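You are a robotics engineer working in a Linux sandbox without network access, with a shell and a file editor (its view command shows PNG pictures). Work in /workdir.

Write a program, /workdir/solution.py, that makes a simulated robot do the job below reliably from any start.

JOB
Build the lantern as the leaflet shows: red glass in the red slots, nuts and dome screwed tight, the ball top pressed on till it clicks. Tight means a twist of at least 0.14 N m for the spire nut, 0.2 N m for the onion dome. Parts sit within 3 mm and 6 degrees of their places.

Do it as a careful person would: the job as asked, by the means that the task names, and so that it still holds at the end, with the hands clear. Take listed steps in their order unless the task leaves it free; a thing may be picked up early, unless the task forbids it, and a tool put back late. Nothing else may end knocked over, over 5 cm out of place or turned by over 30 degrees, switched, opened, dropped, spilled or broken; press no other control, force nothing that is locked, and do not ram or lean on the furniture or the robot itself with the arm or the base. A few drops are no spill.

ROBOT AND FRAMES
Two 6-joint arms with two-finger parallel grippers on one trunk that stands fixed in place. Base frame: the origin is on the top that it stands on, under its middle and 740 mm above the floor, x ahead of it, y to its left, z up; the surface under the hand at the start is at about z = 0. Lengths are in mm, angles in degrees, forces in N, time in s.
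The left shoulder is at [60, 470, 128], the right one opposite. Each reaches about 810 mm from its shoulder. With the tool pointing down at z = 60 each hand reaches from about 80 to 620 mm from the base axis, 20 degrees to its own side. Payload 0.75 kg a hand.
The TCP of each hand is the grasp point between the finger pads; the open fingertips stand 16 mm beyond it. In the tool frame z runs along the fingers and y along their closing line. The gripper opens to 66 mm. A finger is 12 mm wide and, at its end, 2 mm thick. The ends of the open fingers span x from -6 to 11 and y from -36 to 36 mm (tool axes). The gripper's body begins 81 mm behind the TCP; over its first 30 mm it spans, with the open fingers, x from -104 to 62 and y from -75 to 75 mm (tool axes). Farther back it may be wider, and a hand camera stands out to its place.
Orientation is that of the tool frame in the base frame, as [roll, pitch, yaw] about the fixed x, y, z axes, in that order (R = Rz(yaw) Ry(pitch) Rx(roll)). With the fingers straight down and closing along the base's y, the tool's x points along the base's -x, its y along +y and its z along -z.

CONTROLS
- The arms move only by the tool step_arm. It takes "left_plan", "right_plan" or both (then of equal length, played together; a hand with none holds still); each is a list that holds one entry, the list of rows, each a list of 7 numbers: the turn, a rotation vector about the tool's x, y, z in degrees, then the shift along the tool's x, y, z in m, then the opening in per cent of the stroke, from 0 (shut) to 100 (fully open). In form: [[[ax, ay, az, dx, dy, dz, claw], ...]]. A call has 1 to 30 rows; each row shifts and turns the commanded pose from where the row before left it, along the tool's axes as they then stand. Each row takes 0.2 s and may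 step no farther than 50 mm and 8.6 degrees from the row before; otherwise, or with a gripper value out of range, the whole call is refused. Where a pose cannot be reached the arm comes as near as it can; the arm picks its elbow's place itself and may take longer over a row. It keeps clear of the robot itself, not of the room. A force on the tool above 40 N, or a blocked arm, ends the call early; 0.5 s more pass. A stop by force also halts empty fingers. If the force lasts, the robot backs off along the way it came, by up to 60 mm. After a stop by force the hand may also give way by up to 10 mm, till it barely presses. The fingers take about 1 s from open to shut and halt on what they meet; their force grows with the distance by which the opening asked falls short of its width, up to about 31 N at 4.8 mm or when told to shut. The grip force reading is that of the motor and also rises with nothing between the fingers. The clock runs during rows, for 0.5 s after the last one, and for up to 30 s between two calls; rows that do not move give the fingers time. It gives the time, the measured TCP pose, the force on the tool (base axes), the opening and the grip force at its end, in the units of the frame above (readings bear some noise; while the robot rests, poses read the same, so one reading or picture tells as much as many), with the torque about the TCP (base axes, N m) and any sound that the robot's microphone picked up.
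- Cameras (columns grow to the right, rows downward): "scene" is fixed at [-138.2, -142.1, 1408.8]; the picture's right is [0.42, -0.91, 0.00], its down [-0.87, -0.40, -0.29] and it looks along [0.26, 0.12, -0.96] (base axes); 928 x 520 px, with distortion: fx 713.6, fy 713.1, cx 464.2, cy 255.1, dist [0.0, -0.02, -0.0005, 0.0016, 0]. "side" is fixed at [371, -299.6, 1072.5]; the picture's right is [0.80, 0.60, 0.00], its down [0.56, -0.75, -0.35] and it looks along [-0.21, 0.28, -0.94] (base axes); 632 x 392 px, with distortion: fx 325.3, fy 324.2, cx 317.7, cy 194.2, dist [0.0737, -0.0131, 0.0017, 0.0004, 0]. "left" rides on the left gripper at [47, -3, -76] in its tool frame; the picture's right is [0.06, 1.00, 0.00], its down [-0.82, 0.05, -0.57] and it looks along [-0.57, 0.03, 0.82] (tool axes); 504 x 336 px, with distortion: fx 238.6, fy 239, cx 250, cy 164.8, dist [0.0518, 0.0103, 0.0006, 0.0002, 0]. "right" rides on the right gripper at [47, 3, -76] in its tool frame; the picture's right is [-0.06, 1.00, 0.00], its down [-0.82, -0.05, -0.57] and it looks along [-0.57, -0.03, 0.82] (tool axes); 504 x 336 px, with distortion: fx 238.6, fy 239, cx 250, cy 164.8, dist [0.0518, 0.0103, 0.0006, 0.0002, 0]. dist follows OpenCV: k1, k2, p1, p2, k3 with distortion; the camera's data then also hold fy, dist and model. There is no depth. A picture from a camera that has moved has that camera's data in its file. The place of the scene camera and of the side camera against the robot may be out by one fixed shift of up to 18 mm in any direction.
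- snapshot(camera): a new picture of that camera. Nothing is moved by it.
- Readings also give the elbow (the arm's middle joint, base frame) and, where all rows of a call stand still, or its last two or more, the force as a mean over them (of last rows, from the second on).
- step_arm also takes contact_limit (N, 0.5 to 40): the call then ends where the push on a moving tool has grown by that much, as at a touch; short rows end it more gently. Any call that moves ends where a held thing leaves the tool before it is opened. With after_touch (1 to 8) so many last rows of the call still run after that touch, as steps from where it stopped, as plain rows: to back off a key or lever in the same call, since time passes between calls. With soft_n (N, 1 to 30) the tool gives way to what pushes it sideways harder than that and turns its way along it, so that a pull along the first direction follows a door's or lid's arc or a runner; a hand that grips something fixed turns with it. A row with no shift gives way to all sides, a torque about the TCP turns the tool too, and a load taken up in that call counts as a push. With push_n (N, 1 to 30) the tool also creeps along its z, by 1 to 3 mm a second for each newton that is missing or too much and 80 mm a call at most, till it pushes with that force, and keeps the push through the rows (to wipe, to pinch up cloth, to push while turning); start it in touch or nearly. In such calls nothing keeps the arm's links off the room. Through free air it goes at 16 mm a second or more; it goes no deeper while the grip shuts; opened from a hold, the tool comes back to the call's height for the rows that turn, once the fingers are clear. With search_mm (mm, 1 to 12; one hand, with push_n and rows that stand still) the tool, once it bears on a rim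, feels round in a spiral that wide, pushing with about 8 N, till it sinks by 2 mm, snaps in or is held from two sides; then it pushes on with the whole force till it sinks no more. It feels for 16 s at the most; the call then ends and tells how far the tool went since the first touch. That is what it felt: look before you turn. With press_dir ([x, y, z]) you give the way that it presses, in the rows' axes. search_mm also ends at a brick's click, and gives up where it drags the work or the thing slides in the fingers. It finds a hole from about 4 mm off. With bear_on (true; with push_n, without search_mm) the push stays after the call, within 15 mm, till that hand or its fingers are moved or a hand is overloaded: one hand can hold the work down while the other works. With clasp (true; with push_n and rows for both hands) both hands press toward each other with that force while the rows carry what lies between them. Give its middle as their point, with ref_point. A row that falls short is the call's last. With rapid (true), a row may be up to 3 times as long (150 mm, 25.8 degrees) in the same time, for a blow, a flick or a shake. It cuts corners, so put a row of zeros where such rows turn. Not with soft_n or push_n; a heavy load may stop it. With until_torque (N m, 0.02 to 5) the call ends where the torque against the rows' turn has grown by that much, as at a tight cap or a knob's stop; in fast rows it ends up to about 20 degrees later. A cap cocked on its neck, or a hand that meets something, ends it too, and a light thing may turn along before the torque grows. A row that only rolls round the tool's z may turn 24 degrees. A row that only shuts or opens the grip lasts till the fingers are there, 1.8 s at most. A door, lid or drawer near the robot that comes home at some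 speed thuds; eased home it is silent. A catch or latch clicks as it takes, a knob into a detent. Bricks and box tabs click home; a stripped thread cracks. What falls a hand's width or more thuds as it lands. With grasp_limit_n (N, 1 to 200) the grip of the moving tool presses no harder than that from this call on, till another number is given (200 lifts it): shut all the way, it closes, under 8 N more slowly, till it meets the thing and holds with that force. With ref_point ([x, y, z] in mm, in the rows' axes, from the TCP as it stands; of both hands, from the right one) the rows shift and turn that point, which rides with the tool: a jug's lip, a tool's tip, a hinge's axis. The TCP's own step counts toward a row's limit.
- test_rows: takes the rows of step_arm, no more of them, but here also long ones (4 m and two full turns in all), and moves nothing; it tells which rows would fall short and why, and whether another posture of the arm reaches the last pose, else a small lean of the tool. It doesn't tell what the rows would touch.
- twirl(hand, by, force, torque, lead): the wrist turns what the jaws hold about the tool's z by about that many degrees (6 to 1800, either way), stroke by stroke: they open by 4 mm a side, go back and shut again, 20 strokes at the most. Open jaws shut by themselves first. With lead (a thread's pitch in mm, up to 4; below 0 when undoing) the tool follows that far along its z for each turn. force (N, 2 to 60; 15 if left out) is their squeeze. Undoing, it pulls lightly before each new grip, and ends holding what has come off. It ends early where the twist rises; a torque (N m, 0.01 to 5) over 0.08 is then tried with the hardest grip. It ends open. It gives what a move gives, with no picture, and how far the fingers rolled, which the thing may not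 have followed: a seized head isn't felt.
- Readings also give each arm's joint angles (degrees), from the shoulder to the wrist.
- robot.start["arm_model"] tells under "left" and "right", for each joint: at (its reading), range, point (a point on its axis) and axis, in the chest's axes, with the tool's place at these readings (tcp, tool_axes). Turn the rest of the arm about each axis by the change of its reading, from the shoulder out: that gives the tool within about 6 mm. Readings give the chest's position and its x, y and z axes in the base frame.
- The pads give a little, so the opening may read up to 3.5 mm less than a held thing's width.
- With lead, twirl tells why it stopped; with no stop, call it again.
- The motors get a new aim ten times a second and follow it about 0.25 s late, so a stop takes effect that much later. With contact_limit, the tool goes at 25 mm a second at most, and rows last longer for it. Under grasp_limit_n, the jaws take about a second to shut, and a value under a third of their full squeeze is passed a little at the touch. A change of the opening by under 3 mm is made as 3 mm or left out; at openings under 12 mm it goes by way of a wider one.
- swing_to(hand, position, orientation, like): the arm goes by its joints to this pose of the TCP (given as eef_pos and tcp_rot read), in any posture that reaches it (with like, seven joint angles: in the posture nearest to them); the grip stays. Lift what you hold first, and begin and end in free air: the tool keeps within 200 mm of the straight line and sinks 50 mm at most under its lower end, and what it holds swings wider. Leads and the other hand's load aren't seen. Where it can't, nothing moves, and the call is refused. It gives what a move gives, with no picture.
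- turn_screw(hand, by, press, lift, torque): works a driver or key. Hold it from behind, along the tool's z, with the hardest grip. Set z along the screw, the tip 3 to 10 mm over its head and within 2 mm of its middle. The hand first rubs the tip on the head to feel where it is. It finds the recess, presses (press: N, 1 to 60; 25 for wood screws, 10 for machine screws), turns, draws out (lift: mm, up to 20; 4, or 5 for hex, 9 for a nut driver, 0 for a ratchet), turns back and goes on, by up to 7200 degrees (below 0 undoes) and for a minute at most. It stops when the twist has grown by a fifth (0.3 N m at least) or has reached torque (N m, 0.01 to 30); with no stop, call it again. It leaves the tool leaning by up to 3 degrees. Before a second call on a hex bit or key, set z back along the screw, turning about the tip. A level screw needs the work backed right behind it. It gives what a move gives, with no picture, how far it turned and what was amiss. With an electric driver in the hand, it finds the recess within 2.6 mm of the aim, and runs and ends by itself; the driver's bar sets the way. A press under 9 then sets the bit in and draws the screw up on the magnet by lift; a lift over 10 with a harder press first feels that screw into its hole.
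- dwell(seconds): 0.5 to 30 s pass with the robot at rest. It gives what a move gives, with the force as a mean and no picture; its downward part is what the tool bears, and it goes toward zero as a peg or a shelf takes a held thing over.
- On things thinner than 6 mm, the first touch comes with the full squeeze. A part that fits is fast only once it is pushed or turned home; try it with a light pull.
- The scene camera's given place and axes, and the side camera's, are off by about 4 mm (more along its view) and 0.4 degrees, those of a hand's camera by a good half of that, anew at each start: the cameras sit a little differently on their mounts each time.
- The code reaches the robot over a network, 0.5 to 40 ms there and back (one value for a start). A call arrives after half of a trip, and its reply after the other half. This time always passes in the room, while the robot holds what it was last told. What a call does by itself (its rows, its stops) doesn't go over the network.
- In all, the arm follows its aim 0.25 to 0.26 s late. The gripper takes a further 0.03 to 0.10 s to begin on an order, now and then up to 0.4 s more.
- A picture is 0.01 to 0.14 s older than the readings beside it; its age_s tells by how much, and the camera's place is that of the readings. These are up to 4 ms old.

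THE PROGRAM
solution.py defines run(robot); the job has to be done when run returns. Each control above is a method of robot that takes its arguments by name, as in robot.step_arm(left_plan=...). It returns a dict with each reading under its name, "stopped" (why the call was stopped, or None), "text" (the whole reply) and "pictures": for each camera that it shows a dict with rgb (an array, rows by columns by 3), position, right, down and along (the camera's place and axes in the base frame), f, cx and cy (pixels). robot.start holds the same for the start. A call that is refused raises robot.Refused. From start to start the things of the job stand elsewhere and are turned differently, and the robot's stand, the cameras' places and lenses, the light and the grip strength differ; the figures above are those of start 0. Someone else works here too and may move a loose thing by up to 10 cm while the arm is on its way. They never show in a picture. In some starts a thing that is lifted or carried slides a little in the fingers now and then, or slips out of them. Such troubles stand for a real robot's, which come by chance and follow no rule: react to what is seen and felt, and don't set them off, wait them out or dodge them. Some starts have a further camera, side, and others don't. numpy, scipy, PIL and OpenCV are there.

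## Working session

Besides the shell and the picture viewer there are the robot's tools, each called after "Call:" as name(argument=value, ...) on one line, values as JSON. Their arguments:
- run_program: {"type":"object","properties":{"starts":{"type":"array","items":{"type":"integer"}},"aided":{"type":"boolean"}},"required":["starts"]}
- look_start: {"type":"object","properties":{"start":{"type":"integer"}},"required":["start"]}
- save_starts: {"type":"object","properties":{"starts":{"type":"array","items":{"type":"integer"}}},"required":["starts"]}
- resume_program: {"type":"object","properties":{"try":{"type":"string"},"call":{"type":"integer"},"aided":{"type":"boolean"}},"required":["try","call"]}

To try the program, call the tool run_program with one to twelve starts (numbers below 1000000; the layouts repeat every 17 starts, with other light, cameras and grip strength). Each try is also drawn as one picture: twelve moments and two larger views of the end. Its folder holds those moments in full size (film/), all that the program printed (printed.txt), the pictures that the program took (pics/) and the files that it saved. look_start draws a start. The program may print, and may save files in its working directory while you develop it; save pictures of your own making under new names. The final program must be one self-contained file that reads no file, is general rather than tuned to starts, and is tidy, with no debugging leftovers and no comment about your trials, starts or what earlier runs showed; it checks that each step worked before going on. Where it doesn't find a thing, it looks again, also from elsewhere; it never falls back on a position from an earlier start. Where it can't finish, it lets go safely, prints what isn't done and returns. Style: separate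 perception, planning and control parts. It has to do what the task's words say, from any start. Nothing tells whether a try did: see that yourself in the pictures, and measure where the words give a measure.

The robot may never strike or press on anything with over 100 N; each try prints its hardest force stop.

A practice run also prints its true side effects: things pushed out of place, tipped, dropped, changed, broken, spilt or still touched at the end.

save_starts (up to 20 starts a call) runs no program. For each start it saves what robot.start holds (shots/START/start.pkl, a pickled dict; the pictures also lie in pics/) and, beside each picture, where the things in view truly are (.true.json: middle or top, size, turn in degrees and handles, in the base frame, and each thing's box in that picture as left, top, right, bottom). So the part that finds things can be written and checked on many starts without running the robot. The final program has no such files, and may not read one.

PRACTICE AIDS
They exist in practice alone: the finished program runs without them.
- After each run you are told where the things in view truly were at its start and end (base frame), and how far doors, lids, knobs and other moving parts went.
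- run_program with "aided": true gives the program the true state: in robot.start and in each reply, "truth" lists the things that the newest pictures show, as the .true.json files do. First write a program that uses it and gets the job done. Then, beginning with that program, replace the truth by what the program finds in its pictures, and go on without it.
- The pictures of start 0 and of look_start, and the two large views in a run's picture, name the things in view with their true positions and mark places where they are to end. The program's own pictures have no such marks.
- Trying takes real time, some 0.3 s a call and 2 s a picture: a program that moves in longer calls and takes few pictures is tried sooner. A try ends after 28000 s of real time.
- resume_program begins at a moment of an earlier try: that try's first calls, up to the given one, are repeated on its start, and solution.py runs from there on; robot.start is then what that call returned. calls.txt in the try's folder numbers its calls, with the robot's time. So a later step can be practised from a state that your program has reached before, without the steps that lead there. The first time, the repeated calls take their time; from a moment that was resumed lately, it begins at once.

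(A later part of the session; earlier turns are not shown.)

Call:
run_program(starts=[60,61,62,63,64,65,66,67])

```text
start 60: the program ran to its end; ended at 1538 s after 1269 calls; force stops 0; side effects: none; picture: runs/036_start60/film.png
truly, at the start (base frame, mm): lantern base middle [209.0, 38.0, 63.0], turned -91.0 degrees; candle socket middle [59.0, -217.0, 14.0], turned -49.0 degrees; short candle middle [387.0, -124.0, 29.0], turned 2.0 degrees; lantern column middle [206.0, 444.0, 60.0], turned -90.0 degrees; pierced brass panel middle [297.0, 446.0, 59.0], turned -24.0 degrees; lantern column middle [206.0, 394.0, 60.0], turned -90.0 degrees; red glass panel middle [311.0, 297.0, 59.0], turned -24.0 degrees; lantern column middle [206.0, 344.0, 60.0], turned -90.0 degrees; pierced brass panel middle [301.0, 396.0, 59.0], turned -24.0 degrees; lantern column middle [205.0, 294.0, 60.0], turned -90.0 degrees; red glass panel middle [316.0, 247.0, 59.0], turned -24.0 degrees; lantern column middle [205.0, 244.0, 60.0], turned -90.0 degrees; pierced brass panel middle [306.0, 346.0, 59.0], turned -24.0 degrees; lantern column middle [205.0, 194.0, 60.0], turned -90.0 degrees; red glass panel middle [321.0, 197.0, 59.0], turned -24.0 degrees; lantern roof middle [269.0, -303.0, 14.0], turned 162.0 degrees
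truly, at the end (base frame, mm): lantern base middle [209.0, 35.0, 63.0], turned -91.0 degrees; candle socket middle [209.0, 36.0, 30.0], turned -171.0 degrees; short candle middle [209.0, 36.0, 57.0], turned 47.0 degrees; lantern column middle [210.0, 97.0, 64.0], turned -179.0 degrees; pierced brass panel middle [237.0, 81.0, 63.0], turned -31.0 degrees; lantern column middle [155.0, 67.0, 64.0], turned -138.0 degrees; red glass panel middle [184.0, 83.0, 63.0], turned -151.0 degrees; lantern column middle [263.0, 65.0, 64.0], turned -106.0 degrees; pierced brass panel middle [155.0, 35.0, 63.0], turned -91.0 degrees; lantern column middle [154.0, 5.0, 64.0], turned -121.0 degrees; red glass panel middle [263.0, 33.0, 63.0], turned -91.0 degrees; lantern column middle [262.0, 3.0, 64.0], turned -91.0 degrees; pierced brass panel middle [233.0, -10.0, 63.0], turned -151.0 degrees; lantern column middle [208.0, -26.0, 64.0], turned -106.0 degrees; red glass panel middle [183.0, -9.0, 63.0], turned -31.0 degrees; lantern roof middle [209.0, 35.0, 126.0], turned 149.0 degrees
troubles 2 | [1269 1538s] PRINT The lantern is built. | [1269 1538s] real 2090.10 cpu 177.11 MB 236

start 61: the program ran to its end; ended at 1417 s after 1075 calls; force stops 0; side effects: none; picture: runs/036_start61/film.png
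truly, at the start (base frame, mm): lantern base middle [267.0, -23.0, 63.0], turned -92.0 degrees; candle socket middle [102.0, -137.0, 14.0], turned 112.0 degrees; short candle middle [474.0, -49.0, 29.0], turned 92.0 degrees; lantern column middle [255.0, 381.0, 60.0], turned -93.0 degrees; pierced brass panel middle [400.0, 298.0, 59.0], turned -29.0 degrees; lantern column middle [253.0, 331.0, 60.0], turned -93.0 degrees; red glass panel middle [403.0, 148.0, 59.0], turned -29.0 degrees; lantern column middle [250.0, 281.0, 60.0], turned -93.0 degrees; pierced brass panel middle [401.0, 248.0, 59.0], turned -29.0 degrees; lantern column middle [248.0, 231.0, 60.0], turned -93.0 degrees; red glass panel middle [404.0, 98.0, 59.0], turned -29.0 degrees; lantern column middle [246.0, 181.0, 60.0], turned -93.0 degrees; pierced brass panel middle [402.0, 198.0, 59.0], turned -29.0 degrees; lantern column middle [244.0, 131.0, 60.0], turned -93.0 degrees; red glass panel middle [405.0, 48.0, 59.0], turned -29.0 degrees; lantern roof middle [267.0, -448.0, 14.0], turned 1.0 degrees
truly, at the end (base frame, mm): lantern base middle [263.0, -26.0, 63.0], turned -94.0 degrees; candle socket middle [263.0, -26.0, 30.0], turned 95.0 degrees; lantern column middle [267.0, 36.0, 64.0], turned -140.0 degrees; pierced brass panel middle [292.0, 19.0, 63.0], turned -34.0 degrees; lantern column middle [211.0, 8.0, 64.0], turned -139.0 degrees; red glass panel middle [241.0, 23.0, 63.0], turned 26.0 degrees; lantern column middle [319.0, 1.0, 64.0], turned -109.0 degrees; pierced brass panel middle [212.0, -24.0, 63.0], turned -94.0 degrees; lantern column middle [207.0, -54.0, 64.0], turned -124.0 degrees; red glass panel middle [317.0, -31.0, 63.0], turned -94.0 degrees;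 lantern column middle [315.0, -61.0, 64.0], turned -101.0 degrees; pierced brass panel middle [287.0, -74.0, 63.0], turned -153.0 degrees; lantern column middle [259.0, -88.0, 64.0], turned -153.0 degrees; red glass panel middle [234.0, -71.0, 63.0], turned -34.0 degrees; lantern roof middle [263.0, -25.0, 126.0], turned 27.0 degrees; spire nut middle [267.0, 36.0, 129.0], turned -179.0 degrees
troubles 0 | [1075 1417s] PRINT The lantern is built. | [1075 1417s] real 1980.62 cpu 200.55 MB 238

start 62: the program ran to its end; ended at 1530 s after 1255 calls; force stops 0; side effects: none; picture: runs/036_start62/film.png
truly, at the start (base frame, mm): lantern base middle [276.0, -49.0, 63.0], turned -82.0 degrees; candle socket middle [132.0, -223.0, 14.0], turned -175.0 degrees; short candle middle [436.0, -57.0, 29.0], turned 57.0 degrees; lantern column middle [181.0, 404.0, 60.0], turned -84.0 degrees; pierced brass panel middle [324.0, 408.0, 59.0], turned -31.0 degrees; lantern column middle [186.0, 354.0, 60.0], turned -84.0 degrees; red glass panel middle [322.0, 258.0, 59.0], turned -31.0 degrees; lantern column middle [191.0, 304.0, 60.0], turned -84.0 degrees; pierced brass panel middle [323.0, 358.0, 59.0], turned -31.0 degrees; lantern column middle [196.0, 254.0, 60.0], turned -84.0 degrees; red glass panel middle [322.0, 208.0, 59.0], turned -31.0 degrees; lantern column middle [201.0, 205.0, 60.0], turned -84.0 degrees; pierced brass panel middle [323.0, 308.0, 59.0], turned -31.0 degrees; lantern column middle [206.0, 155.0, 60.0], turned -84.0 degrees; red glass panel middle [321.0, 158.0, 59.0], turned -31.0 degrees; lantern roof middle [264.0, -408.0, 14.0], turned 56.0 degrees
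truly, at the end (base frame, mm): lantern base middle [266.0, -56.0, 63.0], turned -78.0 degrees; candle socket middle [266.0, -56.0, 30.0], turned -117.0 degrees; short candle middle [267.0, -56.0, 57.0], turned 84.0 degrees; lantern column middle [253.0, 4.0, 64.0], turned -17.0 degrees; pierced brass panel middle [282.0, -5.0, 63.0], turned -18.0 degrees; lantern column middle [207.0, -37.0, 64.0], turned -122.0 degrees; red glass panel middle [229.0, -17.0, 63.0], turned -138.0 degrees; lantern column middle [312.0, -14.0, 64.0], turned -98.0 degrees; pierced brass panel middle [214.0, -68.0, 63.0], turned -78.0 degrees; lantern column middle [220.0, -98.0, 64.0], turned -94.0 degrees; red glass panel middle [316.0, -46.0, 63.0], turned -78.0 degrees; lantern column middle [325.0, -76.0, 64.0], turned -89.0 degrees; pierced brass panel middle [304.0, -98.0, 63.0], turned -138.0 degrees; lantern column middle [280.0, -116.0, 64.0], turned -114.0 degrees; red glass panel middle [251.0, -107.0, 63.0], turned 162.0 degrees; lantern roof middle [265.0, -56.0, 126.0], turned 162.0 degrees
troubles 1 | [1255 1530s] PRINT The lantern is built. | [1255 1530s] real 1981.64 cpu 145.06 MB 242

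start 63: the program ran to its end; ended at 1481 s after 1169 calls; force stops 1, the hardest at 40 N; side effects: none; picture: runs/036_start63/film.png
truly, at the start (base frame, mm): lantern base middle [291.0, -51.0, 63.0], turned -90.0 degrees; candle socket middle [125.0, -321.0, 14.0], turned 51.0 degrees; short candle middle [517.0, -370.0, 29.0], turned 144.0 degrees; lantern column middle [145.0, 327.0, 60.0], turned -69.0 degrees; pierced brass panel middle [358.0, 390.0, 59.0], turned -18.0 degrees; lantern column middle [163.0, 281.0, 60.0], turned -69.0 degrees; red glass panel middle [389.0, 243.0, 59.0], turned -18.0 degrees; lantern column middle [181.0, 234.0, 60.0], turned -69.0 degrees; pierced brass panel middle [368.0, 341.0, 59.0], turned -18.0 degrees; lantern column middle [199.0, 187.0, 60.0], turned -69.0 degrees; red glass panel middle [399.0, 194.0, 59.0], turned -18.0 degrees; lantern column middle [217.0, 141.0, 60.0], turned -69.0 degrees; pierced brass panel middle [378.0, 292.0, 59.0], turned -18.0 degrees; lantern column middle [235.0, 94.0, 60.0], turned -69.0 degrees; red glass panel middle [409.0, 145.0, 59.0], turned -18.0 degrees; lantern roof middle [333.0, -287.0, 14.0], turned -87.0 degrees
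truly, at the end (base frame, mm): lantern base middle [288.0, -53.0, 63.0], turned -91.0 degrees; candle socket middle [288.0, -53.0, 30.0], turned 64.0 degrees; short candle middle [289.0, -52.0, 57.0], turned -168.0 degrees; lantern column middle [290.0, 9.0, 64.0], turned -61.0 degrees; pierced brass panel middle [317.0, -5.0, 63.0], turned -31.0 degrees; lantern column middle [236.0, -20.0, 64.0], turned -76.0 degrees; red glass panel middle [262.0, -6.0, 63.0], turned 29.0 degrees; lantern column middle [343.0, -23.0, 64.0], turned -61.0 degrees; pierced brass panel middle [235.0, -52.0, 63.0], turned -91.0 degrees; lantern column middle [234.0, -83.0, 64.0], turned -75.0 degrees; red glass panel middle [340.0, -54.0, 63.0], turned -91.0 degrees; lantern column middle [342.0, -85.0, 64.0], turned -94.0 degrees; pierced brass panel middle [317.0, -102.0, 63.0], turned -151.0 degrees; lantern column middle [287.0, -116.0, 64.0], turned -76.0 degrees; red glass panel middle [261.0, -99.0, 63.0], turned -32.0 degrees; lantern roof middle [289.0, -53.0, 126.0], turned -92.0 degrees
troubles 4 | [1169 1481s] PRINT The lantern is built. | [1169 1481s] real 1922.41 cpu 143.69 MB 245

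start 64: the program ran to its end; ended at 1447 s after 1140 calls; force stops 0; side effects: none; picture: runs/036_start64/film.png
truly, at the start (base frame, mm): lantern base middle [229.0, -54.0, 63.0], turned -102.0 degrees; candle socket middle [558.0, -321.0, 14.0], turned 9.0 degrees; short candle middle [410.0, -6.0, 29.0], turned 93.0 degrees; lantern column middle [133.0, 337.0, 60.0], turned -98.0 degrees; pierced brass panel middle [343.0, 358.0, 59.0], turned -52.0 degrees; lantern column middle [126.0, 288.0, 60.0], turned -98.0 degrees; red glass panel middle [288.0, 218.0, 59.0], turned -52.0 degrees; lantern column middle [119.0, 238.0, 60.0], turned -98.0 degrees; pierced brass panel middle [325.0, 311.0, 59.0], turned -52.0 degrees; lantern column middle [112.0, 189.0, 60.0], turned -98.0 degrees; red glass panel middle [269.0, 172.0, 59.0], turned -52.0 degrees; lantern column middle [105.0, 139.0, 60.0], turned -98.0 degrees; pierced brass panel middle [306.0, 265.0, 59.0], turned -52.0 degrees; lantern column middle [98.0, 90.0, 60.0], turned -98.0 degrees; red glass panel middle [250.0, 125.0, 59.0], turned -52.0 degrees; lantern roof middle [247.0, -329.0, 14.0], turned -96.0 degrees
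truly, at the end (base frame, mm): lantern base middle [227.0, -56.0, 63.0], turned -100.0 degrees; candle socket middle [227.0, -55.0, 30.0], turned 117.0 degrees; short candle middle [227.0, -55.0, 57.0], turned 84.0 degrees; lantern column middle [238.0, 5.0, 64.0], turned -18.0 degrees; pierced brass panel middle [263.0, -16.0, 63.0], turned -40.0 degrees; lantern column middle [180.0, -16.0, 64.0], turned -100.0 degrees; red glass panel middle [210.0, -5.0, 63.0], turned -160.0 degrees; lantern column middle [286.0, -35.0, 64.0], turned -83.0 degrees; pierced brass panel middle [174.0, -46.0, 63.0], turned -100.0 degrees; lantern column middle [169.0, -77.0, 64.0], turned -89.0 degrees; red glass panel middle [280.0, -65.0, 63.0], turned -100.0 degrees; lantern column middle [274.0, -96.0, 64.0], turned -135.0 degrees; pierced brass panel middle [245.0, -106.0, 63.0], turned -160.0 degrees; lantern column middle [217.0, -117.0, 64.0], turned -158.0 degrees; red glass panel middle [193.0, -97.0, 63.0], turned -40.0 degrees; lantern roof middle [226.0, -56.0, 126.0], turned 20.0 degrees
troubles 1 | [1140 1447s] PRINT The lantern is built. | [1140 1447s] real 1944.92 cpu 179.19 MB 252

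start 65: the program ran to its end; ended at 1713 s after 1440 calls; force stops 0; side effects: none; picture: runs/036_start65/film.png
truly, at the start (base frame, mm): lantern base middle [269.0, -35.0, 63.0], turned -89.0 degrees; candle socket middle [524.0, -349.0, 14.0], turned 131.0 degrees; short candle middle [465.0, -115.0, 29.0], turned -127.0 degrees; lantern column middle [245.0, 392.0, 60.0], turned -97.0 degrees; pierced brass panel middle [438.0, 332.0, 59.0], turned -26.0 degrees; lantern column middle [240.0, 342.0, 60.0], turned -97.0 degrees; red glass panel middle [449.0, 183.0, 59.0], turned -26.0 degrees; lantern column middle [234.0, 292.0, 60.0], turned -97.0 degrees; pierced brass panel middle [442.0, 282.0, 59.0], turned -26.0 degrees; lantern column middle [228.0, 243.0, 60.0], turned -97.0 degrees; red glass panel middle [452.0, 133.0, 59.0], turned -26.0 degrees; lantern column middle [222.0, 193.0, 60.0], turned -97.0 degrees; pierced brass panel middle [445.0, 232.0, 59.0], turned -26.0 degrees; lantern column middle [216.0, 143.0, 60.0], turned -97.0 degrees; red glass panel middle [456.0, 83.0, 59.0], turned -26.0 degrees; lantern roof middle [270.0, -329.0, 14.0], turned 109.0 degrees
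truly, at the end (base frame, mm): lantern base middle [267.0, -35.0, 63.0], turned -87.0 degrees; candle socket middle [268.0, -35.0, 30.0], turned -145.0 degrees; short candle middle [268.0, -35.0, 57.0], turned -107.0 degrees; lantern column middle [264.0, 26.0, 64.0], turned -132.0 degrees; pierced brass panel middle [293.0, 12.0, 63.0], turned -27.0 degrees; lantern column middle [213.0, -7.0, 64.0], turned -132.0 degrees; red glass panel middle [239.0, 7.0, 63.0], turned -147.0 degrees; lantern column middle [319.0, -1.0, 64.0], turned -103.0 degrees; pierced brass panel middle [214.0, -38.0, 63.0], turned -87.0 degrees; lantern column middle [216.0, -70.0, 64.0], turned -121.0 degrees; red glass panel middle [319.0, -33.0, 63.0], turned -87.0 degrees; lantern column middle [323.0, -64.0, 64.0], turned -86.0 degrees; pierced brass panel middle [296.0, -81.0, 63.0], turned -147.0 degrees; lantern column middle [271.0, -98.0, 64.0], turned -104.0 degrees; red glass panel middle [244.0, -84.0, 63.0], turned -27.0 degrees; lantern roof middle [268.0, -36.0, 126.0], turned 153.0 degrees
troubles 1 | [1440 1712s] PRINT The lantern is built. | [1440 1712s] real 2204.82 cpu 151.87 MB 239

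start 66: the program ran to its end; ended at 1306 s after 1062 calls; force stops 0; side effects: none; picture: runs/036_start66/film.png
truly, at the start (base frame, mm): lantern base middle [257.0, -23.0, 63.0], turned -83.0 degrees; candle socket middle [428.0, -263.0, 14.0], turned -56.0 degrees; short candle middle [445.0, -93.0, 29.0], turned 45.0 degrees; lantern column middle [228.0, 368.0, 60.0], turned -72.0 degrees; pierced brass panel middle [447.0, 373.0, 59.0], turned -31.0 degrees; lantern column middle [244.0, 320.0, 60.0], turned -72.0 degrees; red glass panel middle [445.0, 223.0, 59.0], turned -31.0 degrees; lantern column middle [260.0, 273.0, 60.0], turned -72.0 degrees; pierced brass panel middle [446.0, 323.0, 59.0], turned -31.0 degrees; lantern column middle [275.0, 225.0, 60.0], turned -72.0 degrees; red glass panel middle [444.0, 173.0, 59.0], turned -31.0 degrees; lantern column middle [291.0, 178.0, 60.0], turned -72.0 degrees; pierced brass panel middle [445.0, 273.0, 59.0], turned -31.0 degrees; lantern column middle [307.0, 130.0, 60.0], turned -72.0 degrees; red glass panel middle [443.0, 123.0, 59.0], turned -31.0 degrees; lantern roof middle [165.0, -303.0, 14.0], turned -85.0 degrees
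truly, at the end (base frame, mm): lantern base middle [253.0, -24.0, 63.0], turned -82.0 degrees; candle socket middle [253.0, -24.0, 30.0], turned -17.0 degrees; short candle middle [253.0, -23.0, 57.0], turned 69.0 degrees; lantern column middle [244.0, 37.0, 64.0], turned -112.0 degrees; pierced brass panel middle [274.0, 28.0, 63.0], turned -22.0 degrees; lantern column middle [196.0, -1.0, 64.0], turned -93.0 degrees; red glass panel middle [220.0, 18.0, 63.0], turned -142.0 degrees; lantern column middle [302.0, 14.0, 64.0], turned -97.0 degrees; pierced brass panel middle [200.0, -33.0, 63.0], turned -82.0 degrees; lantern column middle [205.0, -63.0, 64.0], turned -97.0 degrees; red glass panel middle [307.0, -18.0, 63.0], turned -82.0 degrees; lantern column middle [311.0, -47.0, 64.0], turned -82.0 degrees; pierced brass panel middle [286.0, -67.0, 63.0], turned -142.0 degrees; lantern column middle [263.0, -85.0, 64.0], turned -82.0 degrees; red glass panel middle [236.0, -72.0, 63.0], turned -22.0 degrees; lantern roof middle [253.0, -24.0, 126.0], turned -82.0 degrees
troubles 0 | [1062 1306s] PRINT The lantern is built. | [1062 1306s] real 1799.39 cpu 116.26 MB 234

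start 67: the program ran to its end; ended at 1513 s after 1201 calls; force stops 0; side effects: none; picture: runs/036_start67/film.png
truly, at the start (base frame, mm): lantern base middle [315.0, -3.0, 63.0], turned -90.0 degrees; candle socket middle [460.0, 20.0, 14.0], turned -40.0 degrees; short candle middle [253.0, -223.0, 29.0], turned -79.0 degrees; lantern column middle [310.0, 444.0, 60.0], turned -103.0 degrees; pierced brass panel middle [450.0, 415.0, 59.0], turned -39.0 degrees; lantern column middle [299.0, 396.0, 60.0], turned -103.0 degrees; red glass panel middle [428.0, 267.0, 59.0], turned -39.0 degrees; lantern column middle [287.0, 347.0, 60.0], turned -103.0 degrees; pierced brass panel middle [443.0, 366.0, 59.0], turned -39.0 degrees; lantern column middle [276.0, 298.0, 60.0], turned -103.0 degrees; red glass panel middle [420.0, 217.0, 59.0], turned -39.0 degrees; lantern column middle [265.0, 249.0, 60.0], turned -103.0 degrees; pierced brass panel middle [435.0, 316.0, 59.0], turned -39.0 degrees; lantern column middle [254.0, 201.0, 60.0], turned -103.0 degrees; red glass panel middle [413.0, 168.0, 59.0], turned -39.0 degrees; lantern roof middle [376.0, -375.0, 14.0], turned 36.0 degrees
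truly, at the end (base frame, mm): lantern base middle [315.0, -7.0, 63.0], turned -93.0 degrees; candle socket middle [315.0, -7.0, 30.0], turned 20.0 degrees; short candle middle [315.0, -7.0, 57.0], turned -66.0 degrees; lantern column middle [317.0, 55.0, 64.0], turned -153.0 degrees; pierced brass panel middle [344.0, 38.0, 63.0], turned -33.0 degrees; lantern column middle [262.0, 26.0, 64.0], turned -152.0 degrees; red glass panel middle [289.0, 40.0, 63.0], turned -152.0 degrees; lantern column middle [369.0, 22.0, 64.0], turned -137.0 degrees; pierced brass panel middle [261.0, -6.0, 63.0], turned -93.0 degrees; lantern column middle [260.0, -36.0, 64.0], turned -152.0 degrees; red glass panel middle [368.0, -10.0, 63.0], turned -93.0 degrees; lantern column middle [367.0, -40.0, 64.0], turned -113.0 degrees; pierced brass panel middle [341.0, -54.0, 63.0], turned -152.0 degrees; lantern column middle [312.0, -69.0, 64.0], turned -108.0 degrees; red glass panel middle [287.0, -53.0, 63.0], turned -33.0 degrees; lantern roof middle [315.0, -7.0, 126.0], turned 148.0 degrees
troubles 0 | [1201 1513s] PRINT The lantern is built. | [1201 1513s] real 2058.76 cpu 162.85 MB 240
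```

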